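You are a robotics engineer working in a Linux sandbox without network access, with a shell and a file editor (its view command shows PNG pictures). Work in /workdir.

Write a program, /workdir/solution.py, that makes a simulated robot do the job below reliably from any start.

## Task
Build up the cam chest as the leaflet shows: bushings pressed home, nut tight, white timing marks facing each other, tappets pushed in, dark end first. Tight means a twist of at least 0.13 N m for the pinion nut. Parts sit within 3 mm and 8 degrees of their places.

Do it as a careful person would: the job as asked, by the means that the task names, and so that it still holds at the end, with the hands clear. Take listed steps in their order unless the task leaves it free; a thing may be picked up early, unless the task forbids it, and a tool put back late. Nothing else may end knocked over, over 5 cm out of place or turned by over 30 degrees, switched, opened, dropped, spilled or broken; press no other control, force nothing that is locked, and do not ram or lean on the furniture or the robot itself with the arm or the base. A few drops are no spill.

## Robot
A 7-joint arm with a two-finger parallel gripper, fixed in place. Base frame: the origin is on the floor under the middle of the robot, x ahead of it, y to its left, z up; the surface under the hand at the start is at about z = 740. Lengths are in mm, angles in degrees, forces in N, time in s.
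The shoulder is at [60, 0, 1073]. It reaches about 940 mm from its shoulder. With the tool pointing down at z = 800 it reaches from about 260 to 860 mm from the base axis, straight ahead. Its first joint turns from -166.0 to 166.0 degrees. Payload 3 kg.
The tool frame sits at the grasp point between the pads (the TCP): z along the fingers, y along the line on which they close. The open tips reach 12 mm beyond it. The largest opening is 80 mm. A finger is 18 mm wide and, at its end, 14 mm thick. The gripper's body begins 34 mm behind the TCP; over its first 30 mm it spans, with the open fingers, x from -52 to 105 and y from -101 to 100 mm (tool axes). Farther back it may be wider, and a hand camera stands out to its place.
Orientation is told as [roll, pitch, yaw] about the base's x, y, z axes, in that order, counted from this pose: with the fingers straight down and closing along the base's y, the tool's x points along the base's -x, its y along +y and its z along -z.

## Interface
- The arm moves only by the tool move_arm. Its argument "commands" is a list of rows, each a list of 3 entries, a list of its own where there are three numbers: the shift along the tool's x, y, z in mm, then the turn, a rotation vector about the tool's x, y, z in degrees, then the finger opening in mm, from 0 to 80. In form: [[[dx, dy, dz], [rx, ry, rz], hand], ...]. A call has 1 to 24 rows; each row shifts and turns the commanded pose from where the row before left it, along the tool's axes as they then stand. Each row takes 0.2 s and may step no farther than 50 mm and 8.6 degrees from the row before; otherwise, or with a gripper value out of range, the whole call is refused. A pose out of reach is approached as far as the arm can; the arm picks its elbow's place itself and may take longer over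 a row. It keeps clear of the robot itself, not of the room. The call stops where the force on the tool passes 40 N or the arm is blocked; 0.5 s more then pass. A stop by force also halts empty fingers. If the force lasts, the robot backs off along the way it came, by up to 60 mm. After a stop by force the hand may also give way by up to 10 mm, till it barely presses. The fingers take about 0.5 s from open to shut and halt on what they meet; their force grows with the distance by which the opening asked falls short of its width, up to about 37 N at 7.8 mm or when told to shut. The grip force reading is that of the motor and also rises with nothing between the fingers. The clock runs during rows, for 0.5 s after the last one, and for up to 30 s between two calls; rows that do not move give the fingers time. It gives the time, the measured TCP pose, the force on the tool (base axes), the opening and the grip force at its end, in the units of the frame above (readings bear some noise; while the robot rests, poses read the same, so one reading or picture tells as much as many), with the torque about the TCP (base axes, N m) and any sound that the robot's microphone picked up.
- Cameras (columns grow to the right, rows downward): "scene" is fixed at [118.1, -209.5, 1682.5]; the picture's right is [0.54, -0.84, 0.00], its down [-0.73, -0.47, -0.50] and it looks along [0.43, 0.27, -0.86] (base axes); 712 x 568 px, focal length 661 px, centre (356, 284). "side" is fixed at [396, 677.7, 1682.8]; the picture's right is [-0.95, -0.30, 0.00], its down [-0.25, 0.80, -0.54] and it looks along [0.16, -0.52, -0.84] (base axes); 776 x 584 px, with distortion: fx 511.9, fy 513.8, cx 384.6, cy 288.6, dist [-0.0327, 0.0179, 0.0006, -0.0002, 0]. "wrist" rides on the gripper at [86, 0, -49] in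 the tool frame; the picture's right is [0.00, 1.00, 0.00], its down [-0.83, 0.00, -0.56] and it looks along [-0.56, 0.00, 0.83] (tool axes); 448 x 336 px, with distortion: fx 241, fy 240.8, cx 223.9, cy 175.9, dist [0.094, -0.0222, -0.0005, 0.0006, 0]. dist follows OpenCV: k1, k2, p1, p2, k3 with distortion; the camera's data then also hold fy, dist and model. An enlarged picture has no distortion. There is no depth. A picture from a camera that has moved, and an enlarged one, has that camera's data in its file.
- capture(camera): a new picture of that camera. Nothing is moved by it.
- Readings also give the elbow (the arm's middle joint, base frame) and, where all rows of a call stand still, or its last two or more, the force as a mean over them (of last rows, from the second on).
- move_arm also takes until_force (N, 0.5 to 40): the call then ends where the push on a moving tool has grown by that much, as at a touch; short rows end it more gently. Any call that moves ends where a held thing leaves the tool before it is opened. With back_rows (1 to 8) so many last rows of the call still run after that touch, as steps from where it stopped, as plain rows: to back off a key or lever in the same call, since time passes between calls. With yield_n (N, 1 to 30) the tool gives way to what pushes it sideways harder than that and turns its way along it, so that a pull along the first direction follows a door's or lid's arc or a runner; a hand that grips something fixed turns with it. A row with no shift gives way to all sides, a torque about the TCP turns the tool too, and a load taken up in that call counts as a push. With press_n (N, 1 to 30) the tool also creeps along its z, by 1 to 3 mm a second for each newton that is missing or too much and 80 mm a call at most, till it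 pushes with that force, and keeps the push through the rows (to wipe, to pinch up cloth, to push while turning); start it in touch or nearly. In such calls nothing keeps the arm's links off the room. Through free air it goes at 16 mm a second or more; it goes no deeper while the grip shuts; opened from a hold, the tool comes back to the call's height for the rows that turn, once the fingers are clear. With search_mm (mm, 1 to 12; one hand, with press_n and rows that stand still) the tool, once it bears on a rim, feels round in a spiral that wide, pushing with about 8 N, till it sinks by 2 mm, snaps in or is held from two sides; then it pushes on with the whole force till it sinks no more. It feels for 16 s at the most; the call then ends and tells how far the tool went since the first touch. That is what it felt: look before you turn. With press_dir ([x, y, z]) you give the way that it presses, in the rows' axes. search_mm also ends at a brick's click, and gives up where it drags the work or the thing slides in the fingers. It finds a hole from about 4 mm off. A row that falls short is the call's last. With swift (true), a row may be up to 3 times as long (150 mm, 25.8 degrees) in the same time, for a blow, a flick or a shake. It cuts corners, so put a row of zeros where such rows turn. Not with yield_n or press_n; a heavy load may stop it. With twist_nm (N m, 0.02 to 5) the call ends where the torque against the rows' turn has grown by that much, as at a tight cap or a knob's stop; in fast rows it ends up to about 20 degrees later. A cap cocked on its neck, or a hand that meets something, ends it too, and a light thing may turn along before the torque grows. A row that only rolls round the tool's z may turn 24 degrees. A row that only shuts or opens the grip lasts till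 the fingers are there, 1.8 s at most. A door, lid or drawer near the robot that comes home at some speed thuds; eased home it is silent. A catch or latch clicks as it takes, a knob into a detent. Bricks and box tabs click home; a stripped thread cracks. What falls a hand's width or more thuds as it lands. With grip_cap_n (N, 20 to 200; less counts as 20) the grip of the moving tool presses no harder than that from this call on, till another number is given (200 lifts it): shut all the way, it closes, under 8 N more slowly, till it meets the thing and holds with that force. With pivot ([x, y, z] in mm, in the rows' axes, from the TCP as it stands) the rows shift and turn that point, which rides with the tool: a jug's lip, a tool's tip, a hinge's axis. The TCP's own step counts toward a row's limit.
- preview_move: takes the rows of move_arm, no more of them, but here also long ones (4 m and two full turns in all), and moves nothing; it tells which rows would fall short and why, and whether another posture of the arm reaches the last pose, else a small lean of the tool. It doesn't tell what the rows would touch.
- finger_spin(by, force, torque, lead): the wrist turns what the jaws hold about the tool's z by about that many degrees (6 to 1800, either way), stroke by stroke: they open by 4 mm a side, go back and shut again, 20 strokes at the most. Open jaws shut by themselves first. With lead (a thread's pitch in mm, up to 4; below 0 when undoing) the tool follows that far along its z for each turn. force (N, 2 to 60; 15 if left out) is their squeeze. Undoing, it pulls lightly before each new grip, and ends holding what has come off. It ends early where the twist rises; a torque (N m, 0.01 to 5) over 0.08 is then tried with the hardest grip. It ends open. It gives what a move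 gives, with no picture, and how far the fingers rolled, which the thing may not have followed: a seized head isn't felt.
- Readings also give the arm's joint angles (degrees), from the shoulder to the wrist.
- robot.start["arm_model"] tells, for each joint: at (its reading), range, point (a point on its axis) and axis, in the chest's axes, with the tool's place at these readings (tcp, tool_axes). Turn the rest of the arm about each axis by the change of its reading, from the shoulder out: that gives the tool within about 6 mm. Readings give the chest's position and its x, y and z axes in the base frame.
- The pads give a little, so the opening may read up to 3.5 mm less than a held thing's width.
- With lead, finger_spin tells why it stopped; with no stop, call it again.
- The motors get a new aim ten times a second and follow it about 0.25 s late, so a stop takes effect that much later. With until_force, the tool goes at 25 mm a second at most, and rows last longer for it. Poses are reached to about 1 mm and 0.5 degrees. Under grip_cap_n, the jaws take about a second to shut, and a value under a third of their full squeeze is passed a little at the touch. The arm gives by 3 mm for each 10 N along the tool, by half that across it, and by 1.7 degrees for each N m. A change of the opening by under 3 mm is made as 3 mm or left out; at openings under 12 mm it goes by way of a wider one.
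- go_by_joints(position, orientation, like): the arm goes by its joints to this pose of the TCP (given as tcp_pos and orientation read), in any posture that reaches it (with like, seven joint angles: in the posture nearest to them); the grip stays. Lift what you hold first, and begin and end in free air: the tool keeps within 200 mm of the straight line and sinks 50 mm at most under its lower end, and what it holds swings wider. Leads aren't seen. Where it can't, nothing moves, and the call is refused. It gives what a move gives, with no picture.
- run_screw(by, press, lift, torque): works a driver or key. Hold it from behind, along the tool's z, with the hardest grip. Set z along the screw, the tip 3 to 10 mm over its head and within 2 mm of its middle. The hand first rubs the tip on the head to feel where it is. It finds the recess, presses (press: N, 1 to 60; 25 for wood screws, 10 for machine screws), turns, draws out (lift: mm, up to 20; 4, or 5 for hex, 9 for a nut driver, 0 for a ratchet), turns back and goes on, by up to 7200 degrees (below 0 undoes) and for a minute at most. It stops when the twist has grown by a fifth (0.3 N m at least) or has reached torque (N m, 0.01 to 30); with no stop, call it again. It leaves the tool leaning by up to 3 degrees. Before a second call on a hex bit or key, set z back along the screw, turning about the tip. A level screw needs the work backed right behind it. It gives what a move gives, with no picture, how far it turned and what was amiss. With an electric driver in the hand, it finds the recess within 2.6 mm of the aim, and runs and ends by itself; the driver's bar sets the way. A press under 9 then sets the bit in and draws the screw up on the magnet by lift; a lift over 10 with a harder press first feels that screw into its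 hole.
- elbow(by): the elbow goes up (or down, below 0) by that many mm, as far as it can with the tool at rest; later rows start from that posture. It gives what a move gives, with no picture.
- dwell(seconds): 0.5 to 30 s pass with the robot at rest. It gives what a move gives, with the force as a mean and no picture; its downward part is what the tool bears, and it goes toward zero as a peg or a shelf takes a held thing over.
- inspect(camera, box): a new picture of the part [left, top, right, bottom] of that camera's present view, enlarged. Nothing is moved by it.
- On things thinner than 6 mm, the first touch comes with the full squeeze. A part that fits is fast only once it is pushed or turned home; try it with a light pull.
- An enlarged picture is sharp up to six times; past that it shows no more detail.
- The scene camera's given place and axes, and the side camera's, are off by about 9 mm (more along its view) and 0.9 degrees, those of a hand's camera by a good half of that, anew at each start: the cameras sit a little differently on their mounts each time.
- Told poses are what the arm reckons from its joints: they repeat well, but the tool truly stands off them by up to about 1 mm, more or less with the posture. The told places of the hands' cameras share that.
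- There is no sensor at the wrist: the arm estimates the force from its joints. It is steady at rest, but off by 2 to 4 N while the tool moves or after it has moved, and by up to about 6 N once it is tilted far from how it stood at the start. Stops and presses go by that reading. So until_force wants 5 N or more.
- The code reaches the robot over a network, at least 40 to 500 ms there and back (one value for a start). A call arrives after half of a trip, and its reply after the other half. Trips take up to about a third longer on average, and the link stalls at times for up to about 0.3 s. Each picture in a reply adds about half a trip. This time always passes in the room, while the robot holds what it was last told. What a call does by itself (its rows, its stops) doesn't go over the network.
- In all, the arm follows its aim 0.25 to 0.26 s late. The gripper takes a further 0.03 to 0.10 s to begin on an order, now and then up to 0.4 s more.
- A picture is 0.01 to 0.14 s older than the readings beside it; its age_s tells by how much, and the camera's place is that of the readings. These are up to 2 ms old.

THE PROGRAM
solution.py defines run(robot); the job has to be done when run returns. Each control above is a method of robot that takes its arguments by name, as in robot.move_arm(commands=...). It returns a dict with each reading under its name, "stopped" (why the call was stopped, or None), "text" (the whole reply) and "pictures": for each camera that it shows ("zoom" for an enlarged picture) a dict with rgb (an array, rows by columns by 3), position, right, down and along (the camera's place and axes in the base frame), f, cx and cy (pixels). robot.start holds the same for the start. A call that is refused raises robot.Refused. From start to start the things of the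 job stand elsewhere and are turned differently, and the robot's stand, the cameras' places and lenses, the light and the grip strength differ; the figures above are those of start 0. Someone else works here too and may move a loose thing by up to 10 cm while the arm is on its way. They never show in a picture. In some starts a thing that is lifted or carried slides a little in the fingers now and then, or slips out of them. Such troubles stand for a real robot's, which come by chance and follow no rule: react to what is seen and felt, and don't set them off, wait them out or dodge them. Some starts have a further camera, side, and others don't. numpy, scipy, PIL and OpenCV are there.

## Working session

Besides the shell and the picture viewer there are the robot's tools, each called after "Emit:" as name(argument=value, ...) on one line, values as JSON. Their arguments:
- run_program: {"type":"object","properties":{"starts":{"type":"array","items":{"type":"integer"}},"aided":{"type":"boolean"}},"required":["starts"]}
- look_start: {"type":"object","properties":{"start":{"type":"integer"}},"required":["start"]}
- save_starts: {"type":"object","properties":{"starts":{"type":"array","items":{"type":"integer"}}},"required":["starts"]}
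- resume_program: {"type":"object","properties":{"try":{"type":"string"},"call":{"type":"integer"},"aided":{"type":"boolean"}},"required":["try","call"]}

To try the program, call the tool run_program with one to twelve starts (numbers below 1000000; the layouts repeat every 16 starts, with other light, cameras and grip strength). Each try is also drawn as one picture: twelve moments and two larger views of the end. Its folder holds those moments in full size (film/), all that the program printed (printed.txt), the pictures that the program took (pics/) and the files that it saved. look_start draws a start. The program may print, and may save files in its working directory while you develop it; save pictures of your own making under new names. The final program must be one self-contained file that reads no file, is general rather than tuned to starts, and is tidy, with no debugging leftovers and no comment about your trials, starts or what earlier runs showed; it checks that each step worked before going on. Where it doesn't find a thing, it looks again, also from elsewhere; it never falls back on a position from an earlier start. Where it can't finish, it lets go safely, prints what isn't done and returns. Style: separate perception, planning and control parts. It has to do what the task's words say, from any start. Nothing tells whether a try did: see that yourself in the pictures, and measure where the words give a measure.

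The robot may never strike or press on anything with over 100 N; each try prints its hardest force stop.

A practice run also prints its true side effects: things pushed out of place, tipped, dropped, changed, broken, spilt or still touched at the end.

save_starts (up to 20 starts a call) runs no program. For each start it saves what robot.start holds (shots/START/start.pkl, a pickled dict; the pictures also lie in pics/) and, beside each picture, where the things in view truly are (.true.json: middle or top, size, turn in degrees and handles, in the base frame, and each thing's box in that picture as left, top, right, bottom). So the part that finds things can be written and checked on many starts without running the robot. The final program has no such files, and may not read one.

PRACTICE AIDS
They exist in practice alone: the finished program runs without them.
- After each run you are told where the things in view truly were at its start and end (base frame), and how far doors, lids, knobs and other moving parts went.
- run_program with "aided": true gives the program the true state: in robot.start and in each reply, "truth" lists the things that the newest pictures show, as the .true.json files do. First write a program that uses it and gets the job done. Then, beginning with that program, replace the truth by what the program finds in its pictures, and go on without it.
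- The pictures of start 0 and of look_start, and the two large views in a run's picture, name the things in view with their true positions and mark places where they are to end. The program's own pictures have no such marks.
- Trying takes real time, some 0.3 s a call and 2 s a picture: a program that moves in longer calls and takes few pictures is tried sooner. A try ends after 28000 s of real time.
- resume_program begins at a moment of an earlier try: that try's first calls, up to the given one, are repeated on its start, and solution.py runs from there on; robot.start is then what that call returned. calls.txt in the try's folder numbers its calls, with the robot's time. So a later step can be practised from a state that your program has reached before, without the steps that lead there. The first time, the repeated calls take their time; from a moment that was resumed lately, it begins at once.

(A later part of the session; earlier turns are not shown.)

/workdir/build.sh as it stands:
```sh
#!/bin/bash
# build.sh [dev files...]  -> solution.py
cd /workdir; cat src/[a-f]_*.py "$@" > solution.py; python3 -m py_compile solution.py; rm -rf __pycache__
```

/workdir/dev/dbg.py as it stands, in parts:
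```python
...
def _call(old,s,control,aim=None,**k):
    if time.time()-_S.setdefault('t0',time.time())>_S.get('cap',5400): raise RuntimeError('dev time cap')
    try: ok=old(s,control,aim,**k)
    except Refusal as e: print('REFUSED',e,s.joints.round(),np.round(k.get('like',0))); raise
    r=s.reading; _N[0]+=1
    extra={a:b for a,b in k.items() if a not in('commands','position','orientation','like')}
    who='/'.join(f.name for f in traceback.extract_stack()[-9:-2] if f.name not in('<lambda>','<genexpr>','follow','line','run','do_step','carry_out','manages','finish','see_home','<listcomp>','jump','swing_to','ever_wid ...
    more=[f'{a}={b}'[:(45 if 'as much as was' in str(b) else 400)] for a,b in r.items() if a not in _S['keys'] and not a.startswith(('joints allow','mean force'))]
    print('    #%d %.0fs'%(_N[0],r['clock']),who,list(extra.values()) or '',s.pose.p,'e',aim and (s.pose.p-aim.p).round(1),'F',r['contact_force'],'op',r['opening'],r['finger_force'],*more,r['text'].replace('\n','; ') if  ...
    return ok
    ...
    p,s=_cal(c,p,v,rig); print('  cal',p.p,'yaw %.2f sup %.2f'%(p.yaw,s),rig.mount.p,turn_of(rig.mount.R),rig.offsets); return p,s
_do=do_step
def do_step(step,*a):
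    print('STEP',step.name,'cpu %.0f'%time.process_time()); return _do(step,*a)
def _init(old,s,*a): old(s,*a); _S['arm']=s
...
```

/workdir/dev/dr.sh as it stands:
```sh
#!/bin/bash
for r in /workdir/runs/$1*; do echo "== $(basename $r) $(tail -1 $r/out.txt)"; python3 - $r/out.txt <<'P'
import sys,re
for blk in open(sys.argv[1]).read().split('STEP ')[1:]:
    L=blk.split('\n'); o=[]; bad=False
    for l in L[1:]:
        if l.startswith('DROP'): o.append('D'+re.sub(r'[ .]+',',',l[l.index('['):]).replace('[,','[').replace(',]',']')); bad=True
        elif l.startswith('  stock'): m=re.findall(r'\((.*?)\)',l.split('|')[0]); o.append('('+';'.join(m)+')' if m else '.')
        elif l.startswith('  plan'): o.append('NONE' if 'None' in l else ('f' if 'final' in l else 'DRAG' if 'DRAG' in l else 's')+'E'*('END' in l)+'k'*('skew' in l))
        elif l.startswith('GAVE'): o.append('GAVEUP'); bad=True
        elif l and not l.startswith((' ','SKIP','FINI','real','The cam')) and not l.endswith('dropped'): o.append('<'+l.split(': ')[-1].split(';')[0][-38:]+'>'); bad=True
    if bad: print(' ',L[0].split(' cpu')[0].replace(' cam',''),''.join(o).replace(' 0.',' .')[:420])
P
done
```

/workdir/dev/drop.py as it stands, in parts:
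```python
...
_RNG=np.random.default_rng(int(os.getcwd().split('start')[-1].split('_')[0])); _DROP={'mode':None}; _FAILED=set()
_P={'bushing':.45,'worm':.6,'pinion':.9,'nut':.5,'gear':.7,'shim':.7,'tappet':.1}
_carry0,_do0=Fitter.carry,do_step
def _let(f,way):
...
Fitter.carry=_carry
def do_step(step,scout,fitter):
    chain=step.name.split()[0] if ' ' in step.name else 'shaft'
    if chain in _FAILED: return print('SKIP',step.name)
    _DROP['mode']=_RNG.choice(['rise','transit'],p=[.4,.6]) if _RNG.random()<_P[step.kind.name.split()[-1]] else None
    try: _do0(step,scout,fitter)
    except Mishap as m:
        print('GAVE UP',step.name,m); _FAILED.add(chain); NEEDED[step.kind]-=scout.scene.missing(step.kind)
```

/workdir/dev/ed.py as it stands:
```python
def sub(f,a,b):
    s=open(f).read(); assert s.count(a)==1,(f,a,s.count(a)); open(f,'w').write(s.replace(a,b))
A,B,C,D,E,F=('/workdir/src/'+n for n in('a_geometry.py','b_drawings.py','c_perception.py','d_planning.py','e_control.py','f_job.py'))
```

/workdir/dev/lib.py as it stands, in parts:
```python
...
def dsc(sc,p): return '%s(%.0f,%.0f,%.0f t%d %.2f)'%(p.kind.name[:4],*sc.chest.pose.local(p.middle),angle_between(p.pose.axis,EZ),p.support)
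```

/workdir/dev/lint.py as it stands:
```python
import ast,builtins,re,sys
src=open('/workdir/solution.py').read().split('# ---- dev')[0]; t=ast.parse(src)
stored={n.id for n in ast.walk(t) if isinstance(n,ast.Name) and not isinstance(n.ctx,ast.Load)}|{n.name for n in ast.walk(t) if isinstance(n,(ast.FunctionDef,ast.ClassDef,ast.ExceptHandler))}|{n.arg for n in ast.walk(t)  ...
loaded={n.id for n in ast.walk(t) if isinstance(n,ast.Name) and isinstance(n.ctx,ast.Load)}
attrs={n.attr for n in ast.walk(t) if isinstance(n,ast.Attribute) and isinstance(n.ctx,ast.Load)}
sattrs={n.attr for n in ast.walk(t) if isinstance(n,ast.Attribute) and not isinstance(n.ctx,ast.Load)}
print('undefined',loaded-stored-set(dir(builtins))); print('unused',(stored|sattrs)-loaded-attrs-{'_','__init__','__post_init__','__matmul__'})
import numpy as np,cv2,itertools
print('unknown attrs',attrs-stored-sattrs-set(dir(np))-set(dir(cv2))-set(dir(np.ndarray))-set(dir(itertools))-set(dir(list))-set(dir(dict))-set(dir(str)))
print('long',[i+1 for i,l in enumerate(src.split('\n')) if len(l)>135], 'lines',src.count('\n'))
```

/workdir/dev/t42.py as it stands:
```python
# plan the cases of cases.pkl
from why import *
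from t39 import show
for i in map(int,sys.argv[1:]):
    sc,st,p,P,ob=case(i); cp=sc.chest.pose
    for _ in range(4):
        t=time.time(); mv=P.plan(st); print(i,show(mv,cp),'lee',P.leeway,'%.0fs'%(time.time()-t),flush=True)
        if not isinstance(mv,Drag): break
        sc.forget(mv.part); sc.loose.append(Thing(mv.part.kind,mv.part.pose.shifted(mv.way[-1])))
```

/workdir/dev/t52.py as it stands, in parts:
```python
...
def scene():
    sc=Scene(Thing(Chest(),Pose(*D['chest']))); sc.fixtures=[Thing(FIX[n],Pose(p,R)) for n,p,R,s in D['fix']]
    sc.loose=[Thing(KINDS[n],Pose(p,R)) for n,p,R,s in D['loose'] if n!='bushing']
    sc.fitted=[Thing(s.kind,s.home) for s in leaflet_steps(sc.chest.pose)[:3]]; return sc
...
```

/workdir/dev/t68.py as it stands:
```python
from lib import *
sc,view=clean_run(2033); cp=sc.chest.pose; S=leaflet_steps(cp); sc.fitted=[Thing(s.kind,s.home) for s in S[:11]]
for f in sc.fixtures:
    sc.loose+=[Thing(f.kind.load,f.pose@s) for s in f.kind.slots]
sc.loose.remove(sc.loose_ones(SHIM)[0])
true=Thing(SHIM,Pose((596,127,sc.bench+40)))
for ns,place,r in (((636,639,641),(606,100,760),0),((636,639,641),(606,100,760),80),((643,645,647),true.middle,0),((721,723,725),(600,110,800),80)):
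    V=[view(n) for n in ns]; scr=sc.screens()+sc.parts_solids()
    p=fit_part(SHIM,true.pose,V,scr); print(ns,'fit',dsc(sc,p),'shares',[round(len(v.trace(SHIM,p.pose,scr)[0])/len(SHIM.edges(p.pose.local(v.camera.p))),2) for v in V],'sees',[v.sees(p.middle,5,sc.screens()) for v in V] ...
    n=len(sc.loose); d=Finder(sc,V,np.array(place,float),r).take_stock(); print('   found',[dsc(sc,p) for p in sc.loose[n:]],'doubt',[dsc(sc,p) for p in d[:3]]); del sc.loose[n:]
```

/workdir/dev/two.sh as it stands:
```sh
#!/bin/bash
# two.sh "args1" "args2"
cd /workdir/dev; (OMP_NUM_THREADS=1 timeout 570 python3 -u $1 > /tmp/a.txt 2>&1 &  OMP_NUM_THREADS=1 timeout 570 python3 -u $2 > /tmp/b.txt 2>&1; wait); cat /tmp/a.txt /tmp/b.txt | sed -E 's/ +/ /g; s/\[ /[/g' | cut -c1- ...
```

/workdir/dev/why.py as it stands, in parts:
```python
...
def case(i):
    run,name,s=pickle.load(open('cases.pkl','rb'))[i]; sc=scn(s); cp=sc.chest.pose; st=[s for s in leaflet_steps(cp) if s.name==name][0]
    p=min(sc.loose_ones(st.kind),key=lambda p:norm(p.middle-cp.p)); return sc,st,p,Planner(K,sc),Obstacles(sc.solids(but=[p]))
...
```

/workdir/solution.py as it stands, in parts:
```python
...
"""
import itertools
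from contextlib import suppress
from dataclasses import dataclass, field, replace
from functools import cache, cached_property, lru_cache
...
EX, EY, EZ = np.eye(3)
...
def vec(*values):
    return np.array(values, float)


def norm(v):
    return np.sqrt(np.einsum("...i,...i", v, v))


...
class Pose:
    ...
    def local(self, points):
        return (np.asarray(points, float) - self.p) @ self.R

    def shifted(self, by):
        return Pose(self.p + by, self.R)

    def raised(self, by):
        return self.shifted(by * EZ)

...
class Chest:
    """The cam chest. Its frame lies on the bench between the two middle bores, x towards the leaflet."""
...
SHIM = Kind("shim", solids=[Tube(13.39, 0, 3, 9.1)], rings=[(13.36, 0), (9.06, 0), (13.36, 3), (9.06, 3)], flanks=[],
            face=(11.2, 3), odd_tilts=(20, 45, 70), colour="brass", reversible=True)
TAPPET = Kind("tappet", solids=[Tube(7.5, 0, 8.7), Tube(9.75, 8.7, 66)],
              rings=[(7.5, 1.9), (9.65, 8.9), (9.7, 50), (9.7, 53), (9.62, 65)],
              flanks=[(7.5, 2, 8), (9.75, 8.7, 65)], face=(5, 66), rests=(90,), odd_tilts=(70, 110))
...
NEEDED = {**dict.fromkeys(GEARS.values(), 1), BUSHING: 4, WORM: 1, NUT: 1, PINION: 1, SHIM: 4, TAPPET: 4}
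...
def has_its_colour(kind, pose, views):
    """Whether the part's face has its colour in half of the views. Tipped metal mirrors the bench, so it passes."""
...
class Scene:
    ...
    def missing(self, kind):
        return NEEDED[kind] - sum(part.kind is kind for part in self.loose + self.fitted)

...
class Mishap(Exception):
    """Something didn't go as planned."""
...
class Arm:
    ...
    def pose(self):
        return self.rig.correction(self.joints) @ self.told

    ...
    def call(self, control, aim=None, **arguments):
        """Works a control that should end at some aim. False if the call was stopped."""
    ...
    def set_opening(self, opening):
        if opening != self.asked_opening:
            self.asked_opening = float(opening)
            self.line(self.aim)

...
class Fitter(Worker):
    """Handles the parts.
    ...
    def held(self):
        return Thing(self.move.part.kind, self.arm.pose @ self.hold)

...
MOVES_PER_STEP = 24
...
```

```bash
cd /workdir/dev && cat > e.py <<'E'
from ed import *
sub(A,"import itertools\n","import itertools\nfrom collections import Counter\n")
sub('dbg.py','''_do=do_step
def do_step(step,*a):
    print('STEP',step.name,'cpu %.0f'%time.process_time()); return _do(step,*a)''','''_do=make_move
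def make_move(step,*a):
    if _S.get('step')!=step.name: print('STEP',step.name,'cpu %.0f'%time.process_time())
    _S['step']=step.name; return _do(step,*a)''')
sub('dbg.py',"'do_step'","'make_move','build_up'")
s=open('drop.py').read()
s=s.replace("_carry0,_do0=Fitter.carry,do_step","_carry0,_do0,_open0=Fitter.carry,make_move,open_steps; _SEEN=Counter(); _SKIP=set()")
s=s[:s.index('def do_step')]+'''def _chain(step): return step.name.split()[0] if ' ' in step.name else 'shaft'
def open_steps(scene): return [s for s in _open0(scene) if _chain(s) not in _FAILED]
def make_move(step,scout,fitter):
    if not _SEEN[step.name]: _DROP['mode']=_RNG.choice(['rise','transit'],p=[.4,.6]) if _RNG.random()<_P[step.kind.name.split()[-1]] else None
    _SEEN[step.name]+=1
    try:
        if _SEEN[step.name]>=MOVES_PER_STEP: raise Mishap('too often')
        _do0(step,scout,fitter)
    except Mishap as m:
        print('GAVE UP',step.name,m); _FAILED.add(_chain(step)); NEEDED[step.kind]-=scout.scene.missing(step.kind)
'''
open('drop.py','w').write(s)
sub('t68.py',"has_its_colour(SHIM,p.pose,V)","has_its_colour(SHIM,p.pose,V,scr)")
E
python3 e.py && cd .. && ./build.sh && awk 'length>120' solution.py; python3 dev/lint.py; cat dev/why.py dev/t39.py | head -70
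```

```text
undefined set()
unused {None, 'run'}
unknown attrs {'default_rng', 'eigvals', 'inspect', 'Refused', 'as_euler', 'from_iterable', 'from_euler', 'as_rotvec', 'maximum_filter', 'normal', 'gaussian_filter1d', 'from_matrix', 'uniform', 'as_matrix'}
long [] lines 2416
from lib import *
from collections import Counter
K=Kinematics(pickle.load(open('/workdir/shots/1/start.pkl','rb')))
def case(i):
    run,name,s=pickle.load(open('cases.pkl','rb'))[i]; sc=scn(s); cp=sc.chest.pose; st=[s for s in leaflet_steps(cp) if s.name==name][0]
    p=min(sc.loose_ones(st.kind),key=lambda p:norm(p.middle-cp.p)); return sc,st,p,Planner(K,sc),Obstacles(sc.solids(but=[p]))
def why(P,tool,opening,ob):
    if tool.axis[2]>-.4 or K.is_too_far(tool): return 'far'
    f,b=tool@finger_points(opening),tool@BODY_POINTS
    if f[:,2].min()<P.scene.bench+.7 or b[:,2].min()<P.scene.bench+6: return 'bench'
    if (ob.gaps(f)<1).any(): return 'fing'
    if (ob.gaps(b)<6).any(): return 'body%d'%ob.gaps(b).min()
    a=K.solve(P.hover(tool)); j=K.solve(tool,a)
    if min(K.margin(a),K.margin(j))<3: return 'ik'
    if P.arm_gap(j,ob)<0: return 'arm'
    if not P.can_rise(tool,a): return 'rise'
    return 'ok'
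if __name__=='__main__':
  for i in map(int,sys.argv[1:]):
    sc,st,p,P,ob=case(i); g=GRIPS[p.kind][0]; cp=sc.chest.pose
    print(i,p.kind.name,'z %.1f'%(p.pose.p[2]-sc.bench),'leaflet',cp.local(sc.fixtures[0].pose.p).round(),Counter(why(P,g.tool_on(p,s,-angle_between(p.pose.axis,EZ),g.bites[1]),g.opening,ob) for s in range(0,360,10)))
    t=time.time(); T=P.touches(p,ob); print('   touches',len(T),[round(c,1) for c,_ in T[:3]],'%.0fs'%(time.time()-t))
# replay plans that gave None: t39.py RUN..
from lib import *
K=Kinematics(pickle.load(open('/workdir/shots/1/start.pkl','rb')))
def show(mv,cp):
    if not mv: return 'NONE'
    T=mv.tool; s='%s%s tilt%d'%(mv.part.kind.name[:4],cp.local(mv.part.middle).round(),angle_between(T.axis,-EZ))
    if isinstance(mv,Drag): return 'DRAG '+s+' zloc%s by %s'%(T.R[2].round(2),(mv.way[-1]@cp.R).round())
    return ('fit ' if mv.final else 'stage ')+s+' sk%d as%d bite%.1f'%(mv.grip.skew,mv.grip.aside,mv.bite)
if __name__=='__main__':
  for run in sys.argv[1:]:
    D=pickle.load(open(f'/workdir/runs/{run}/log.pkl','rb')); E=[e for e in D['ev'] if e['ev']=='plan']; name=None; L=[]
    for l in open(f'/workdir/runs/{run}/out.txt'):
        if l.startswith('STEP'): name=l[5:].split(' cpu')[0]
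        if l.startswith('  plan'): L.append([name,'None' in l])
        if l.startswith('GAVE') and 'too often' in l: L[-1][1]=True
    for e,(name,bad) in zip(E,L):
        sc=scn(e['scene']); cp=sc.chest.pose; st=[s for s in leaflet_steps(cp) if s.name==name][0]; P=Planner(K,sc)
        if bad and sc.loose_ones(st.kind):
            print(run,name,[(cp.local(p.middle).round().tolist(),int(angle_between(p.pose.axis,EZ))) for p in sc.loose_ones(st.kind)])
            for i in range(3):
                t=time.time(); mv=P.plan(st); print('    ',show(mv,cp),'%.0fs'%(time.time()-t),flush=True)
                if not isinstance(mv,Drag): break
                sc.forget(mv.part); sc.loose.append(Thing(mv.part.kind,mv.part.pose.shifted(mv.way[-1])))
```

```bash
cd /workdir/dev && ./two.sh "t68.py" "t42.py 0 17 18"
```

```text
(636, 639, 641) fit shim(16,107,41 t1 0.70) shares [0.29, 0.46, 0.0] sees [True, True, True] colour True credit 0.94
 found ['shim(16,107,41 t0 0.66)'] doubt []
(636, 639, 641) fit shim(16,107,41 t1 0.70) shares [0.29, 0.46, 0.0] sees [True, True, True] colour True credit 0.94
 found ['shim(16,107,41 t0 0.66)'] doubt ['shim(4,34,84 t15 0.22)']
(643, 645, 647) fit shim(16,107,42 t1 0.65) shares [0.4, 0.43, 0.0] sees [True, True, True] colour True credit 1.00
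 found ['shim(16,107,42 t0 0.64)'] doubt ['shim(26,103,58 t4 0.22)']
(721, 723, 725) fit shim(15,107,42 t0 0.67) shares [0.29, 0.57, 0.0] sees [True, True, True] colour True credit 1.00
 found ['shim(15,107,42 t0 0.67)'] doubt []
0 stage blue[21. -79. 67.] tilt0 sk0 as0 bite9.5 lee 6 131s
17 stage blue[21. -79. 67.] tilt0 sk0 as0 bite9.5 lee 6 153s
18 stage blue[21. -79. 67.] tilt0 sk0 as0 bite9.5 lee 6 149s
```

```bash
cd /workdir && sed -n '/^class Chest/,/^@\|^def \|^class [A-Z][a-z]*[^t]:/p' src/b_drawings.py | head -90; cd dev; python3 - <<'E'
from why import *
for i in (0,3,10,16,17,18,19):
    sc,st,p,P,ob=case(i); print(i,st.name,dsc(sc,p),len(sc.fitted))
E
cat x_spin.py
```

```text
class Chest:
    """The cam chest. Its frame lies on the bench between the two middle bores, x towards the leaflet."""

    FLOOR, WALL_TOP, BLOCK_TOP, PLATE_TOP = 40.0, 66.5, 75.05, 16.8
    GUIDE_HEIGHT, GUIDE_INNER, GUIDE_OUTER = 56.9, 36.0, 60.0
    SEATS = {
        "red": Pose((21.32, 79.31, 0), yawed(-22.5)),
        "yellow": Pose((0, 27.85, 0), yawed(-22.5)),
        "green": Pose((0, -27.85, 0), yawed(22.5)),
        "blue": Pose((21.32, -79.31, 0), yawed(22.5)),
    }
    SHAFT = vec(41.36, 20.57, 0)
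    SPACE = Box((-70, -140, FLOOR - 3), (110, 140, 150))
    BOSSES = [(21.32, -137.2), (68.25, -113.35), (103.35, 20.55), (68.25, 113.35), (21.32, 137.2)]
    WALL = [(-12, -123), (10, -133), (36, -131), (57, -120), (72, -98), (99, 9), (98, 35), (69, 106), (55, 122),
            (35, 132), (10, 133), (-12, 123)]

    def __init__(self):
        self.patches = {name: seat @ vec(-48, 0, self.BLOCK_TOP) for name, seat in self.SEATS.items()}
        self.solids = [Box((-self.GUIDE_OUTER, -24 * side, 0), (-self.GUIDE_INNER, 80 * side, self.BLOCK_TOP),
                           self.SEATS[name]) for name, side in (("yellow", 1), ("green", -1))]
        for a, b in itertools.pairwise(np.array(self.WALL, float)):
            frame = Pose((*a, 0), yawed(heading(b - a)))
            self.solids.append(Box((-1, -5, 0), (norm(b - a) + 1, 4, self.WALL_TOP), frame))
        self.solids += [Tube(7, 0, self.WALL_TOP, frame=Pose((x, y, 0))) for x, y in self.BOSSES]
        self.solids += [tube.moved(Pose(self.SHAFT)) for tube in SHAFT.solids]
        self.screens = [*self.solids, Box((-20, -110, 0), (60, 110, self.FLOOR - 1.5))]
        self.solids += [Box((-75, -150, 0), (115, 150, self.PLATE_TOP)), Box((-58, -40, 0), (85, 40, self.FLOOR)),
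                        Box((-20, -110, 0), (60, 110, self.FLOOR))]
        self.solids += [Tube(7, 0, 23.5, frame=Pose((x, y, 0))) for x in (-63, 103) for y in (-138, 138)]
        patch = rectangle((-55, -7), (-41, 7), self.BLOCK_TOP)
        self.middle = vec(0, 0, 0)
        self.lines = np.vstack([placed(patch, seat) for seat in self.SEATS.values()]
                               + [ring(vec(x, y, self.WALL_TOP), 2.45, spacing=0.5) for x, y in self.BOSSES])

    def edges(self, eye):
        return np.vstack([self.lines, ring(self.SHAFT + SHAFT.length * EZ, 2.95, spacing=0.5)])


@dataclass(eq=False)
0 blue shim shim(30,-114,41 t0 0.68) 14
3 worm worm(244,-474,13 t89 0.58) 4
10 red shim shim(56,44,39 t11 0.50) 11
16 worm worm(-8,-54,52 t89 0.66) 4
17 blue shim shim(44,-105,41 t0 0.65) 11
18 green shim shim(30,-112,41 t0 0.61) 13
19 blue shim shim(30,-112,41 t0 0.64) 13

_real_step=do_step
def do_step(step,scout,fitter):
    off={'blue':163.6,'red':-49.1,'green':16.4}.get(step.kind.colour)
    if off:
        _real_step(replace(step,home=step.home@Pose(R=yawed(off))),scout,fitter); scout.scene.fitted.pop()
        print('WRONG',step.name,'taken as home?',see_home(step,True,scout,fitter),'loose',len(scout.scene.loose_ones(step.kind)))
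    _real_step(step,scout,fitter)
```

```bash
cd /workdir && cat > dev/x_floor.py <<'E'


# ---- dev harness: drops into the chest ----
import os
_RNG=np.random.default_rng(int(os.getcwd().split('start')[-1].split('_')[0])); _DROP={'mode':None}; _FAILED=set()
_P={'bushing':0,'worm':.7,'pinion':.3,'nut':.3,'gear':0,'shim':.6,'tappet':0}
_carry0,_do0,_open0=Fitter.carry,make_move,open_steps; _SEEN=Counter()
def _spot(kind):
    while True:
        p=vec(_RNG.uniform(-25,85),_RNG.uniform(-125,125),0); d=min(norm(p-s.p) for s in Chest.SEATS.values())
        poly=np.array([*Chest.WALL,(-32,30),(-32,-30)],np.float32)
        if cv2.pointPolygonTest(poly,(float(p[0]),float(p[1])),True)>6 and (kind is not SHIM or 29<d<42 and (abs(p[1])>85 or _RNG.random()<.25)): return p
def _carry(s,goal):
    if _DROP['mode']:
        _DROP['mode']=None; a=s.arm; k=s.move.part.kind; want=s.scene.chest.pose@(_spot(k)+(112 if k is SHIM else 120)*EZ)
        _carry0(s,s.held.pose.shifted(want-s.held.middle).raised(-5)); w=min(80,a.opening+7)
        a.call('move_arm',commands=[[[0,0,0],[0,0,0],w]]*2); a.asked_opening=w; a.set_opening(0)
        print('DROP',k.name,s.scene.chest.pose.local(s.held.middle).round()); raise Mishap('dropped')
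    return _carry0(s,goal)
Fitter.carry=_carry
def _chain(step): return step.name.split()[0] if ' ' in step.name else 'shaft'
def open_steps(scene): return [s for s in _open0(scene) if _chain(s) not in _FAILED and s.kind is not TAPPET]
def make_move(step,scout,fitter):
    if not _SEEN[step.name]: _DROP['mode']=_RNG.random()<_P[step.kind.name.split()[-1]]
    _SEEN[step.name]+=1
    try:
        if _SEEN[step.name]>=MOVES_PER_STEP: raise Mishap('too often')
        _do0(step,scout,fitter)
    except Mishap as m:
        print('GAVE UP',step.name,m); _FAILED.add(_chain(step)); NEEDED[step.kind]-=scout.scene.missing(step.kind)
E
cp -r src dev/bak/src_ctx14a; ./build.sh dev/x_floor.py dev/dbg.py; ps aux | grep python | head
```

```text
agent     8349  0.0  0.0   4320  2696 ?        S    22:08   0:00 grep python
```

Emit:
run_program(starts=[143,144,145,146,147,148,149,150], aided=true)

```text
start 143: the program ran to its end; ended at 2070 s after 940 calls; force stops 0; side effects: none; picture: runs/035_start143/film.png
truly, at the start (base frame, mm): red cam gear middle [746.0, 252.0, 776.0], turned -110.0 degrees; yellow cam gear middle [587.0, 439.0, 776.0], turned 56.0 degrees; green cam gear middle [684.0, 184.0, 763.0], turned 167.0 degrees; blue cam gear middle [458.0, 428.0, 776.0], turned -162.0 degrees; oil pump worm middle [714.0, -438.0, 753.0], turned 174.0 degrees; pinion gear middle [719.0, -346.0, 753.0], turned 34.0 degrees; tappet middle [496.0, -271.0, 768.0], turned -101.0 degrees; brass shim middle [602.0, -252.0, 757.0], turned -86.0 degrees; tappet middle [487.0, -316.0, 768.0], turned -101.0 degrees; brass shim middle [604.0, -298.0, 757.0], turned -86.0 degrees; tappet middle [478.0, -362.0, 768.0], turned -101.0 degrees; brass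 shim middle [607.0, -344.0, 757.0], turned -86.0 degrees; tappet middle [469.0, -407.0, 768.0], turned -101.0 degrees; brass shim middle [610.0, -390.0, 757.0], turned -86.0 degrees; bronze bushing middle [580.0, 349.0, 758.0], turned -6.0 degrees; bronze bushing middle [387.0, 134.0, 750.0], turned 111.0 degrees
truly, at the end (base frame, mm): red cam gear middle [602.0, 49.0, 807.0], turned -90.0 degrees; yellow cam gear middle [580.0, -2.0, 807.0], turned -89.0 degrees; green cam gear middle [580.0, -58.0, 807.0], turned -90.0 degrees; blue cam gear middle [601.0, -109.0, 807.0], turned -90.0 degrees; oil pump worm middle [621.0, -9.0, 795.0], turned -90.0 degrees; pinion gear middle [621.0, -10.0, 816.0], turned -89.0 degrees; tappet middle [496.0, -271.0, 768.0], turned -101.0 degrees; brass shim middle [601.0, 49.0, 823.0], turned -100.0 degrees; tappet middle [487.0, -316.0, 768.0], turned -101.0 degrees; brass shim middle [580.0, -2.0, 823.0], turned -124.0 degrees; tappet middle [478.0, -362.0, 768.0], turned -101.0 degrees; brass shim middle [580.0, -57.0, 823.0], turned -90.0 degrees; tappet middle [469.0, -407.0, 768.0], turned -101.0 degrees; brass shim middle [602.0, -109.0, 823.0], turned 107.0 degrees; bronze bushing middle [580.0, -58.0, 778.0], turned -132.0 degrees; bronze bushing middle [601.0, 49.0, 778.0], turned -119.0 degrees

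start 144: the program ran to its end; ended at 2142 s after 1133 calls; force stops 0; side effects: none; picture: runs/035_start144/film.png
truly, at the start (base frame, mm): red cam gear middle [596.0, 278.0, 781.0], turned -45.0 degrees; yellow cam gear middle [473.0, 156.0, 776.0], turned -32.0 degrees; green cam gear middle [680.0, 372.0, 776.0], turned -14.0 degrees; blue cam gear middle [455.0, 285.0, 763.0], turned -122.0 degrees; oil pump worm middle [793.0, -171.0, 755.0], turned -21.0 degrees; pinion gear middle [440.0, -195.0, 745.0], turned -166.0 degrees; tappet middle [514.0, -142.0, 768.0], turned -81.0 degrees; brass shim middle [616.0, -136.0, 757.0], turned -90.0 degrees; tappet middle [521.0, -187.0, 768.0], turned -81.0 degrees; brass shim middle [616.0, -182.0, 757.0], turned -90.0 degrees; tappet middle [528.0, -233.0, 768.0], turned -81.0 degrees; brass shim middle [616.0, -228.0, 757.0], turned -90.0 degrees; tappet middle [535.0, -278.0, 768.0], turned -81.0 degrees; brass shim middle [616.0, -274.0, 757.0], turned -90.0 degrees; bronze bushing middle [586.0, 560.0, 750.0], turned -21.0 degrees; bronze bushing middle [394.0, 430.0, 750.0], turned 93.0 degrees
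truly, at the end (base frame, mm): red cam gear middle [601.0, 149.0, 807.0], turned -90.0 degrees; yellow cam gear middle [580.0, 98.0, 807.0], turned -91.0 degrees; green cam gear middle [580.0, 42.0, 807.0], turned -90.0 degrees; blue cam gear middle [601.0, -9.0, 807.0], turned -90.0 degrees; oil pump worm middle [621.0, 91.0, 795.0], turned -41.0 degrees; pinion gear middle [621.0, 91.0, 816.0], turned -90.0 degrees; tappet middle [514.0, -142.0, 768.0], turned -81.0 degrees; brass shim middle [601.0, 150.0, 823.0], turned 8.0 degrees; tappet middle [521.0, -187.0, 768.0], turned -81.0 degrees; brass shim middle [580.0, 98.0, 823.0], turned 116.0 degrees; tappet middle [528.0, -233.0, 768.0], turned -81.0 degrees; brass shim middle [601.0, -10.0, 823.0], turned -70.0 degrees; tappet middle [535.0, -278.0, 768.0], turned -81.0 degrees; brass shim middle [580.0, 43.0, 823.0], turned 0.0 degrees; bronze bushing middle [580.0, 98.0, 778.0], turned 49.0 degrees; bronze bushing middle [601.0, 149.0, 778.0], turned -118.0 degrees

start 145: the program ran to its end; ended at 1551 s after 654 calls; force stops 0; side effects: none; picture: runs/035_start145/film.png
truly, at the start (base frame, mm): red cam gear middle [794.0, 343.0, 776.0], turned -145.0 degrees; yellow cam gear middle [556.0, 488.0, 776.0], turned -129.0 degrees; green cam gear middle [488.0, 51.0, 776.0], turned 120.0 degrees; blue cam gear middle [363.0, 390.0, 776.0], turned -128.0 degrees; oil pump worm middle [724.0, -41.0, 755.0], turned 129.0 degrees; pinion gear middle [804.0, -279.0, 745.0], turned -39.0 degrees; tappet middle [464.0, -180.0, 768.0], turned -104.0 degrees; brass shim middle [572.0, -202.0, 757.0], turned -101.0 degrees; tappet middle [452.0, -225.0, 768.0], turned -104.0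 degrees; brass shim middle [563.0, -247.0, 757.0], turned -101.0 degrees; tappet middle [441.0, -269.0, 768.0], turned -104.0 degrees; brass shim middle [555.0, -292.0, 757.0], turned -101.0 degrees; tappet middle [429.0, -314.0, 768.0], turned -104.0 degrees; brass shim middle [546.0, -337.0, 757.0], turned -101.0 degrees; bronze bushing middle [432.0, 314.0, 750.0], turned -54.0 degrees; bronze bushing middle [667.0, 388.0, 758.0], turned 142.0 degrees
truly, at the end (base frame, mm): red cam gear middle [601.0, 99.0, 807.0], turned -90.0 degrees; yellow cam gear middle [580.0, 48.0, 807.0], turned -91.0 degrees; green cam gear middle [580.0, -8.0, 807.0], turned -90.0 degrees; blue cam gear middle [601.0, -59.0, 807.0], turned -91.0 degrees; oil pump worm middle [621.0, 41.0, 795.0], turned -81.0 degrees; pinion gear middle [621.0, 40.0, 816.0], turned -90.0 degrees; tappet middle [464.0, -180.0, 768.0], turned -104.0 degrees; brass shim middle [410.0, 430.0, 741.0], turned 176.0 degrees; tappet middle [452.0, -225.0, 768.0], turned -104.0 degrees; brass shim middle [625.0, 69.0, 781.0], turned 1.0 degrees; tappet middle [441.0, -269.0, 768.0], turned -104.0 degrees; brass shim middle [555.0, -292.0, 757.0], turned -101.0 degrees; tappet middle [429.0, -314.0, 768.0], turned -104.0 degrees; brass shim middle [546.0, -337.0, 757.0], turned -101.0 degrees; bronze bushing middle [580.0, 48.0, 778.0], turned 138.0 degrees; bronze bushing middle [580.0, -8.0, 778.0], turned 152.0 degrees

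start 146: the program ran to its end; ended at 3433 s after 1383 calls; force stops 0; side effects: cc shim3 is still touched; picture: runs/035_start146/film.png
truly, at the start (base frame, mm): red cam gear middle [472.0, 93.0, 776.0], turned -72.0 degrees; yellow cam gear middle [330.0, 279.0, 776.0], turned 107.0 degrees; green cam gear middle [474.0, 248.0, 776.0], turned -1.0 degrees; blue cam gear middle [435.0, -9.0, 776.0], turned 88.0 degrees; oil pump worm middle [715.0, -22.0, 755.0], turned -13.0 degrees; pinion gear middle [843.0, -153.0, 745.0], turned 149.0 degrees; tappet middle [437.0, -100.0, 768.0], turned -100.0 degrees; brass shim middle [564.0, -123.0, 757.0], turned -99.0 degrees; tappet middle [429.0, -145.0, 768.0], turned -100.0 degrees; brass shim middle [556.0, -169.0, 757.0], turned -99.0 degrees; tappet middle [421.0, -190.0, 768.0], turned -100.0 degrees; brass shim middle [548.0, -214.0, 757.0], turned -99.0 degrees; tappet middle [413.0, -236.0, 768.0], turned -100.0 degrees; brass shim middle [541.0, -259.0, 757.0], turned -99.0 degrees; bronze bushing middle [730.0, 221.0, 750.0], turned 123.0 degrees; bronze bushing middle [612.0, 549.0, 750.0], turned -80.0 degrees
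truly, at the end (base frame, mm): red cam gear middle [602.0, 151.0, 808.0], turned -86.0 degrees; yellow cam gear middle [580.0, 98.0, 807.0], turned -89.0 degrees; green cam gear middle [580.0, 42.0, 807.0], turned -89.0 degrees; blue cam gear middle [601.0, -9.0, 807.0], turned -90.0 degrees; oil pump worm middle [621.0, 90.0, 795.0], turned 129.0 degrees; pinion gear middle [585.0, 126.0, 785.0], turned -81.0 degrees; tappet middle [437.0, -100.0, 768.0], turned -100.0 degrees; brass shim middle [432.0, 460.0, 741.0], turned 145.0 degrees; tappet middle [429.0, -145.0, 768.0], turned -100.0 degrees; brass shim middle [601.0, 152.0, 823.0], turned -32.0 degrees; tappet middle [421.0, -190.0, 768.0], turned -100.0 degrees; brass shim middle [601.0, 148.0, 845.0], turned -32.0 degrees; tappet middle [413.0, -236.0, 768.0], turned -100.0 degrees; brass shim middle [541.0, -260.0, 757.0], turned -99.0 degrees; bronze bushing middle [580.0, 98.0, 778.0], turned -43.0 degrees; bronze bushing middle [580.0, 42.0, 778.0], turned -173.0 degrees

start 147: the program ran to its end; ended at 2119 s after 1047 calls; force stops 0; side effects: none; picture: runs/035_start147/film.png
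truly, at the start (base frame, mm): red cam gear middle [675.0, 283.0, 776.0], turned -174.0 degrees; yellow cam gear middle [470.0, 99.0, 763.0], turned 154.0 degrees; green cam gear middle [795.0, 396.0, 776.0], turned 105.0 degrees; blue cam gear middle [352.0, 101.0, 776.0], turned 63.0 degrees; oil pump worm middle [429.0, -188.0, 755.0], turned -96.0 degrees; pinion gear middle [746.0, -269.0, 745.0], turned 15.0 degrees; tappet middle [536.0, -216.0, 768.0], turned -94.0 degrees; brass shim middle [616.0, -186.0, 757.0], turned -90.0 degrees; tappet middle [532.0, -262.0, 768.0], turned -94.0 degrees; brass shim middle [616.0, -232.0, 757.0], turned -90.0 degrees; tappet middle [529.0, -308.0, 768.0], turned -94.0 degrees; brass shim middle [616.0, -278.0, 757.0], turned -90.0 degrees; tappet middle [526.0, -354.0, 768.0], turned -94.0 degrees; brass shim middle [616.0, -324.0, 757.0], turned -90.0 degrees; bronze bushing middle [720.0, 202.0, 750.0], turned 83.0 degrees; bronze bushing middle [406.0, 387.0, 750.0], turned 158.0 degrees
truly, at the end (base frame, mm): red cam gear middle [602.0, 99.0, 807.0], turned -90.0 degrees; yellow cam gear middle [580.0, 48.0, 807.0], turned -92.0 degrees; green cam gear middle [580.0, -8.0, 807.0], turned -90.0 degrees; blue cam gear middle [601.0, -60.0, 807.0], turned -93.0 degrees; oil pump worm middle [622.0, 41.0, 795.0], turned 55.0 degrees; pinion gear middle [622.0, 40.0, 816.0], turned -90.0 degrees; tappet middle [536.0, -216.0, 768.0], turned -94.0 degrees; brass shim middle [581.0, -8.0, 823.0], turned 99.0 degrees; tappet middle [532.0, -262.0, 768.0], turned -94.0 degrees; brass shim middle [580.0, 47.0, 823.0], turned -50.0 degrees; tappet middle [529.0, -308.0, 768.0], turned -94.0 degrees; brass shim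 middle [602.0, 99.0, 823.0], turned 62.0 degrees; tappet middle [526.0, -354.0, 768.0], turned -94.0 degrees; brass shim middle [601.0, -60.0, 823.0], turned 40.0 degrees; bronze bushing middle [580.0, 48.0, 778.0], turned -75.0 degrees; bronze bushing middle [601.0, 99.0, 778.0], turned -76.0 degrees

start 148: the program ran to its end; ended at 1251 s after 671 calls; force stops 0; side effects: none; picture: runs/035_start148/film.png
truly, at the start (base frame, mm): red cam gear middle [750.0, -370.0, 776.0], turned 60.0 degrees; yellow cam gear middle [458.0, -145.0, 776.0], turned 137.0 degrees; green cam gear middle [821.0, -248.0, 776.0], turned 127.0 degrees; blue cam gear middle [417.0, -238.0, 776.0], turned -110.0 degrees; oil pump worm middle [225.0, -363.0, 755.0], turned 107.0 degrees; pinion gear middle [95.0, -506.0, 745.0], turned 32.0 degrees; tappet middle [197.0, -556.0, 768.0], turned -132.0 degrees; brass shim middle [269.0, -602.0, 757.0], turned -135.0 degrees; tappet middle [166.0, -590.0, 768.0], turned -132.0 degrees; brass shim middle [236.0, -635.0, 757.0], turned -135.0 degrees; tappet middle [135.0, -624.0, 768.0], turned -132.0 degrees; brass shim middle [204.0, -668.0, 757.0], turned -135.0 degrees; tappet middle [104.0, -658.0, 768.0], turned -132.0 degrees; brass shim middle [171.0, -700.0, 757.0], turned -135.0 degrees; bronze bushing middle [507.0, -79.0, 750.0], turned 24.0 degrees; bronze bushing middle [652.0, -70.0, 750.0], turned 10.0 degrees
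truly, at the end (base frame, mm): red cam gear middle [460.0, -391.0, 807.0], turned -142.0 degrees; yellow cam gear middle [409.0, -411.0, 807.0], turned -132.0 degrees; green cam gear middle [369.0, -451.0, 807.0], turned -135.0 degrees; blue cam gear middle [348.0, -503.0, 807.0], turned -135.0 degrees; oil pump worm middle [433.0, -446.0, 795.0], turned -108.0 degrees; pinion gear middle [433.0, -446.0, 816.0], turned -135.0 degrees; tappet middle [197.0, -556.0, 768.0], turned -132.0 degrees; brass shim middle [460.0, -390.0, 823.0], turned -145.0 degrees; tappet middle [166.0, -590.0, 768.0], turned -132.0 degrees; brass shim middle [409.0, -412.0, 823.0], turned -95.0 degrees; tappet middle [135.0, -624.0, 768.0], turned -132.0 degrees; brass shim middle [370.0, -451.0, 823.0], turned 17.0 degrees; tappet middle [104.0, -658.0, 768.0], turned -132.0 degrees; brass shim middle [348.0, -502.0, 823.0], turned -25.0 degrees; bronze bushing middle [460.0, -390.0, 778.0], turned 89.0 degrees; bronze bushing middle [409.0, -412.0, 778.0], turned 65.0 degrees

start 149: the program ran to its end; ended at 1911 s after 988 calls; force stops 1, the hardest at 84 N; side effects: none; picture: runs/035_start149/film.png
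truly, at the start (base frame, mm): red cam gear middle [745.0, 143.0, 776.0], turned -107.0 degrees; yellow cam gear middle [570.0, 341.0, 776.0], turned -158.0 degrees; green cam gear middle [473.0, -27.0, 776.0], turned 81.0 degrees; blue cam gear middle [481.0, -182.0, 776.0], turned 76.0 degrees; oil pump worm middle [459.0, -400.0, 755.0], turned 122.0 degrees; pinion gear middle [680.0, -439.0, 753.0], turned 141.0 degrees; tappet middle [535.0, -336.0, 768.0], turned -90.0 degrees; brass shim middle [616.0, -336.0, 757.0], turned -90.0 degrees; tappet middle [535.0, -382.0, 768.0], turned -90.0 degrees; brass shim middle [616.0, -382.0, 757.0], turned -90.0 degrees; tappet middle [535.0, -428.0, 768.0], turned -90.0 degrees; brass shim middle [616.0, -428.0, 757.0], turned -90.0 degrees; tappet middle [535.0, -474.0, 768.0], turned -90.0 degrees; brass shim middle [616.0, -474.0, 757.0], turned -90.0 degrees; bronze bushing middle [700.0, 54.0, 750.0], turned 33.0 degrees; bronze bushing middle [673.0, 227.0, 758.0], turned -22.0 degrees
truly, at the end (base frame, mm): red cam gear middle [602.0, -51.0, 807.0], turned -93.0 degrees; yellow cam gear middle [580.0, -102.0, 807.0], turned -90.0 degrees; green cam gear middle [580.0, -158.0, 807.0], turned -90.0 degrees; blue cam gear middle [601.0, -210.0, 807.0], turned -90.0 degrees; oil pump worm middle [621.0, -109.0, 795.0], turned 161.0 degrees; pinion gear middle [621.0, -109.0, 816.0], turned -90.0 degrees; tappet middle [535.0, -336.0, 768.0], turned -90.0 degrees; brass shim middle [602.0, -51.0, 823.0], turned -97.0 degrees; tappet middle [535.0, -382.0, 768.0], turned -90.0 degrees; brass shim middle [580.0, -102.0, 823.0], turned -156.0 degrees; tappet middle [535.0, -428.0, 768.0], turned -90.0 degrees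; brass shim middle [580.0, -158.0, 823.0], turned 19.0 degrees; tappet middle [535.0, -474.0, 768.0], turned -90.0 degrees; brass shim middle [601.0, -209.0, 823.0], turned 45.0 degrees; bronze bushing middle [580.0, -102.0, 778.0], turned -166.0 degrees; bronze bushing middle [580.0, -158.0, 778.0], turned -12.0 degrees

start 150: the program ran to its end; ended at 1519 s after 834 calls; force stops 0; side effects: none; picture: runs/035_start150/film.png
truly, at the start (base frame, mm): red cam gear middle [517.0, -409.0, 772.0], turned -73.0 degrees; yellow cam gear middle [465.0, -209.0, 763.0], turned 73.0 degrees; green cam gear middle [261.0, -298.0, 776.0], turned 148.0 degrees; blue cam gear middle [223.0, -431.0, 776.0], turned 88.0 degrees; oil pump worm middle [283.0, -842.0, 755.0], turned -133.0 degrees; pinion gear middle [77.0, -419.0, 745.0], turned -140.0 degrees; tappet middle [176.0, -581.0, 768.0], turned -135.0 degrees; brass shim middle [233.0, -638.0, 757.0], turned -135.0 degrees; tappet middle [144.0, -613.0, 768.0], turned -135.0 degrees; brass shim middle [201.0, -670.0, 757.0], turned -135.0 degrees; tappet middle [111.0, -646.0, 768.0], turned -135.0 degrees; brass shim middle [168.0, -703.0, 757.0], turned -135.0 degrees; tappet middle [78.0, -678.0, 768.0], turned -135.0 degrees; brass shim middle [136.0, -735.0, 757.0], turned -135.0 degrees; bronze bushing middle [615.0, -86.0, 750.0], turned -38.0 degrees; bronze bushing middle [667.0, -365.0, 750.0], turned -22.0 degrees
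truly, at the end (base frame, mm): red cam gear middle [425.0, -425.0, 807.0], turned -135.0 degrees; yellow cam gear middle [373.0, -447.0, 807.0], turned -135.0 degrees; green cam gear middle [334.0, -486.0, 807.0], turned -135.0 degrees; blue cam gear middle [312.0, -538.0, 807.0], turned -135.0 degrees; oil pump worm middle [397.0, -481.0, 795.0], turned -139.0 degrees; pinion gear middle [397.0, -481.0, 816.0], turned -135.0 degrees; tappet middle [176.0, -581.0, 768.0], turned -135.0 degrees; brass shim middle [312.0, -537.0, 823.0], turned -136.0 degrees; tappet middle [144.0, -613.0, 768.0], turned -135.0 degrees; brass shim middle [373.0, -447.0, 823.0], turned 90.0 degrees; tappet middle [111.0, -646.0, 768.0], turned -135.0 degrees; brass shim middle [334.0, -486.0, 823.0], turned -45.0 degrees; tappet middle [78.0, -678.0, 768.0], turned -135.0 degrees; brass shim middle [425.0, -425.0, 823.0], turned 142.0 degrees; bronze bushing middle [373.0, -447.0, 778.0], turned 27.0 degrees; bronze bushing middle [334.0, -486.0, 778.0], turned -97.0 degrees
```

```bash
cd /workdir && ./build.sh; ./dev/dr.sh 035
```

```text
== 035_start143 real 3651 cpu 623 clock 2070
  blue bushing s<the held thing left the tool>(108,435,10 t180 .65)s(-178,349,12 t74 .60)s(-171,350,10 t0 .66)f
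  yellow shim fD[21,-109,132]..(10,-102,41 t0 .57)s(149,249,36 t0 .62)
  green shim fD[29,-3,132]..(28,-2,82 t0 .67)f<the shim slipped out of the fingers>
  blue shim fD[-7,-108,133].(26,-103,45 t19 .62)s(149,250,36 t0 .60)
  blue shim f<the held thing left the tool>(-98,279,1 t0 .62)f
== 035_start144 real 4221 cpu 923 clock 2142
  blue bushing s(-150,390,36 t0 .64)s<it found no way there><it found no way there>(-149,-9,10 t0 .66)f
  worm fD[66,-1,140](65,0,55 t0 .74)f
  pinion fD[-5,4,140](14,7,55 t90 .60)sEk(-125,-315,16 t89 .56)s(-153,-331,5 t0 .63)f
  nut fD[-5,85,140]..(50,60,45 t0 .66)sk(-149,-329,5 t0 .71)f
  red shim fD[59,82,132](48,64,40 t8 .50)NONE(35,-252,17 t0 .72)(35,-297,17 t0 .75)(35,-343,17 t0 .72)(48,65,41 t0 .66)s(-150,390,36 t0 .64)
  yellow shim fD[37,-106,132](33,-104,41 t0 .76)s(-149,390,36 t0 .63)
  green shim fD[13,-119,132](3,-117,72 t27 .74)DRAG(-27,-189,6 t22 .67)f
  blue shim sD[43,-109,133](44,-94,41 t0 .83)s(-149,390,36 t0 .66)
== 035_start145 real 5799 cpu 2831 clock 1550
  nut fD[60,-59,140].(49,-101,45 t0 .71)DRAG(45,-92,45 t0 .68)s(-151,209,5 t0 .65)f
  blue gear f<the blue cam gear isn't where it was>(-214,420,24 t59 .46)f
  yellow shim fD[32,33,133]...(45,49,40 t0 .45)s(-170,410,1 t0 .67)
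  red shim s<Traceback (most recent call last):><dev time cap>
== 035_start146 real 5400 cpu 1296 clock 3433
  pinion sD[-13,56,141](-6,64,44 t0 .59)DRAG.(4,55,44 t0 .58)DRAG(5,55,44 t0 .57)DRAG.(5,55,44 t0 .59)DRAG(5,55,44 t0 .54)DRAG.(5,55,44 t0 .57)DRAG(5,55,44 t0 .60)DRAG.(6,55,44 t0 .59)DRAG(5,55,44 t0 .62)DRAG(6,55,44 t0 .61)DRAG(6,55,44 t0 .58)DRAG(6,55,44 t0 .61)DRAG.(6,55,44 t0 .60)DRAG(6,55,44 t0 .60)DRAG(6,55,44 t0 .56)DRAG.(9,54,44 t0 .57)DRAG(9,54,44 t0 .56)DRAG(9,54,44 t0 .58)DRAG(9,54,44 t0 .60)DRAG(9,54,44 t0 .60)DRA
  red shim fD[26,-114,132](30,-112,41 t0 .69)s(30,-330,36 t0 .68)
  red shim f<the held thing left the tool>(-24,-238,16 t0 .65)f................f<the shim sits badly in the fingers>(-169,229,1 t0 .67)f<Traceback (most recent call last):><dev time cap>
== 035_start147 real 4092 cpu 854 clock 2119
  pinion fD[-14,48,139].(25,53,48 t15 .62)s(-148,410,5 t0 .56)f
  red shim fD[5,-118,132].(15,-107,41 t0 .61)s(-149,410,36 t0 .62)
  green shim fD[31,117,132]..(31,104,41 t0 .65)s(-148,410,1 t0 .69)
  red gear DRAG(44,94,41 t0 .72)DRAG(48,83,41 t0 .69)s<the held thing left the tool>(33,-39,41 t0 .67)s(-169,-330,36 t0 .64)DRAG(45,-28,41 t0 .75)s<the held thing left the tool>(45,-27,41 t0 .74)s(-149,209,1 t0 .69)f
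  blue shim fD[-13,87,132].(-11,85,80 t16 .68)f
== 035_start148 real 2184 cpu 321 clock 1251
  worm fD[-1,28,140].(0,28,63 t0 .78)f
  green shim fD[12,-107,132](24,-112,41 t0 .73)s(-149,-329,36 t0 .72)
== 035_start149 real 3738 cpu 697 clock 1911
  blue bushing s(-131,369,9 t0 .69)f<the bushing isn't where it was>(-93,433,9 t0 .69)f
  worm fD[-3,-3,140](-23,30,54 t84 .64)DRAG(-35,1,52 t89 .73)s(-156,-333,15 t0 .78)f
  yellow shim fD[39,-104,132]..(28,-106,41 t0 .61)s(-150,-329,36 t0 .69)
  yellow shim f<the held thing left the tool>(-129,373,1 t0 .69)f
  green shim fD[41,109,133](47,99,41 t0 .61)s(-129,370,1 t0 .68)
  blue shim fD[-11,92,132]..(-7,91,80 t18 .72)f<(the readings are from after the stop)>(-17,93,79 t14 .70)f
== 035_start150 real 3330 cpu 692 clock 1519
  red bushing f<the bushing isn't where it was>(-195,401,9 t0 .65)f
  worm s<it found no way there><it found no way there>D[56,81,139].(55,83,52 t90 .64)DRAG.(56,78,51 t89 .63)sEk(-152,-310,13 t89 .53)s(-151,-310,15 t0 .72)f
  pinion fD[10,-46,140](18,-62,50 t22 .59)s(-150,-270,5 t0 .62)f
  yellow shim fD[37,47,132]..(37,46,82 t0 .68)f
  blue shim fD[3,102,132].(27,106,40 t5 .62)NONE(27,106,40 t0 .46)s(-149,-150,1 t0 .67)
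```

```bash
cd /workdir && grep -n -i "stopped\|force on\|passed" runs/035_start149/out.txt | cut -c1-330 | head
```

```text
48:    #117 131s press_bushing/feel [30] [600.7  -51.23 800.29] e [-0.1 -0.3 17.1] F [-3.9, -0.9, 2.0] op 12.1 0.1 heard=snap stopped in row 21=the force on the tool chang  
74:    #140 169s press_bushing/feel [30] [ 579.47 -102.12  800.19] e [ 0.   0.3 17. ] F [-3.6, 1.4, 2.8] op 12.5 0.1 heard=snap stopped in row 19=the force on the tool chang  
94:    #157 197s slide_in/ease_in/feel [7] [ 578.85 -158.33  801.29] e [ 0.3 -0.2  8.3] F [-2.1, 1.2, 1.9] op 25.1 31.4 stopped in row 9=the force on the tool change  
96:    #159 200s slide_in/ease_in/feel [7] [ 578.95 -158.43  801.59] e [ 0.4 -0.3  8.7] F [-2.7, 1.2, 2.1] op 25.1 31.1 stopped in row 5=the force on the tool change  
98:    #161 202s slide_in/ease_in/feel [7] [ 579.05 -158.43  801.59] e [ 0.5 -0.2  8.6] F [-1.1, 0.6, 0.9] op 25.1 30.9 stopped in row 4=the force on the tool change  
100:    #163 205s slide_in/ease_in/feel [7] [ 578.75 -158.23  801.59] e [ 0.2 -0.1  8.7] F [-1.1, 0.8, 3.3] op 25.1 31.2 stopped in row 5=the force on the tool change  
102:    #165 208s slide_in/ease_in/feel [7] [ 579.15 -157.93  801.79] e [-0.2  0.1  8.9] F [-1.0, 2.5, 0.8] op 25.1 31.5 stopped in row 5=the force on the tool change  
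110:    #173 221s press_bushing/feel [30] [ 579.55 -157.83  800.29] e [ 0.1  0.3 17.1] F [-3.2, 0.3, 3.4] op 12.1 0.0 heard=snap stopped in row 20=the force on the tool chang  
177:    #237 346s press_bushing/feel [30] [ 600.54 -209.03  800.29] e [-0.2  0.6 17.1] F [-3.9, 2.0, 8.5] op 11.6 0.0 heard=snap stopped in row 22=the force on the tool chang  
220:    #278 432s drag/feel [7] [572.47 -99.73 819.89] e [ 0.2  0.2 15.2] F [-2.6, 0.1, 1.8] op 0.0 22.0 stopped in row 10=the force on the tool chang  
```

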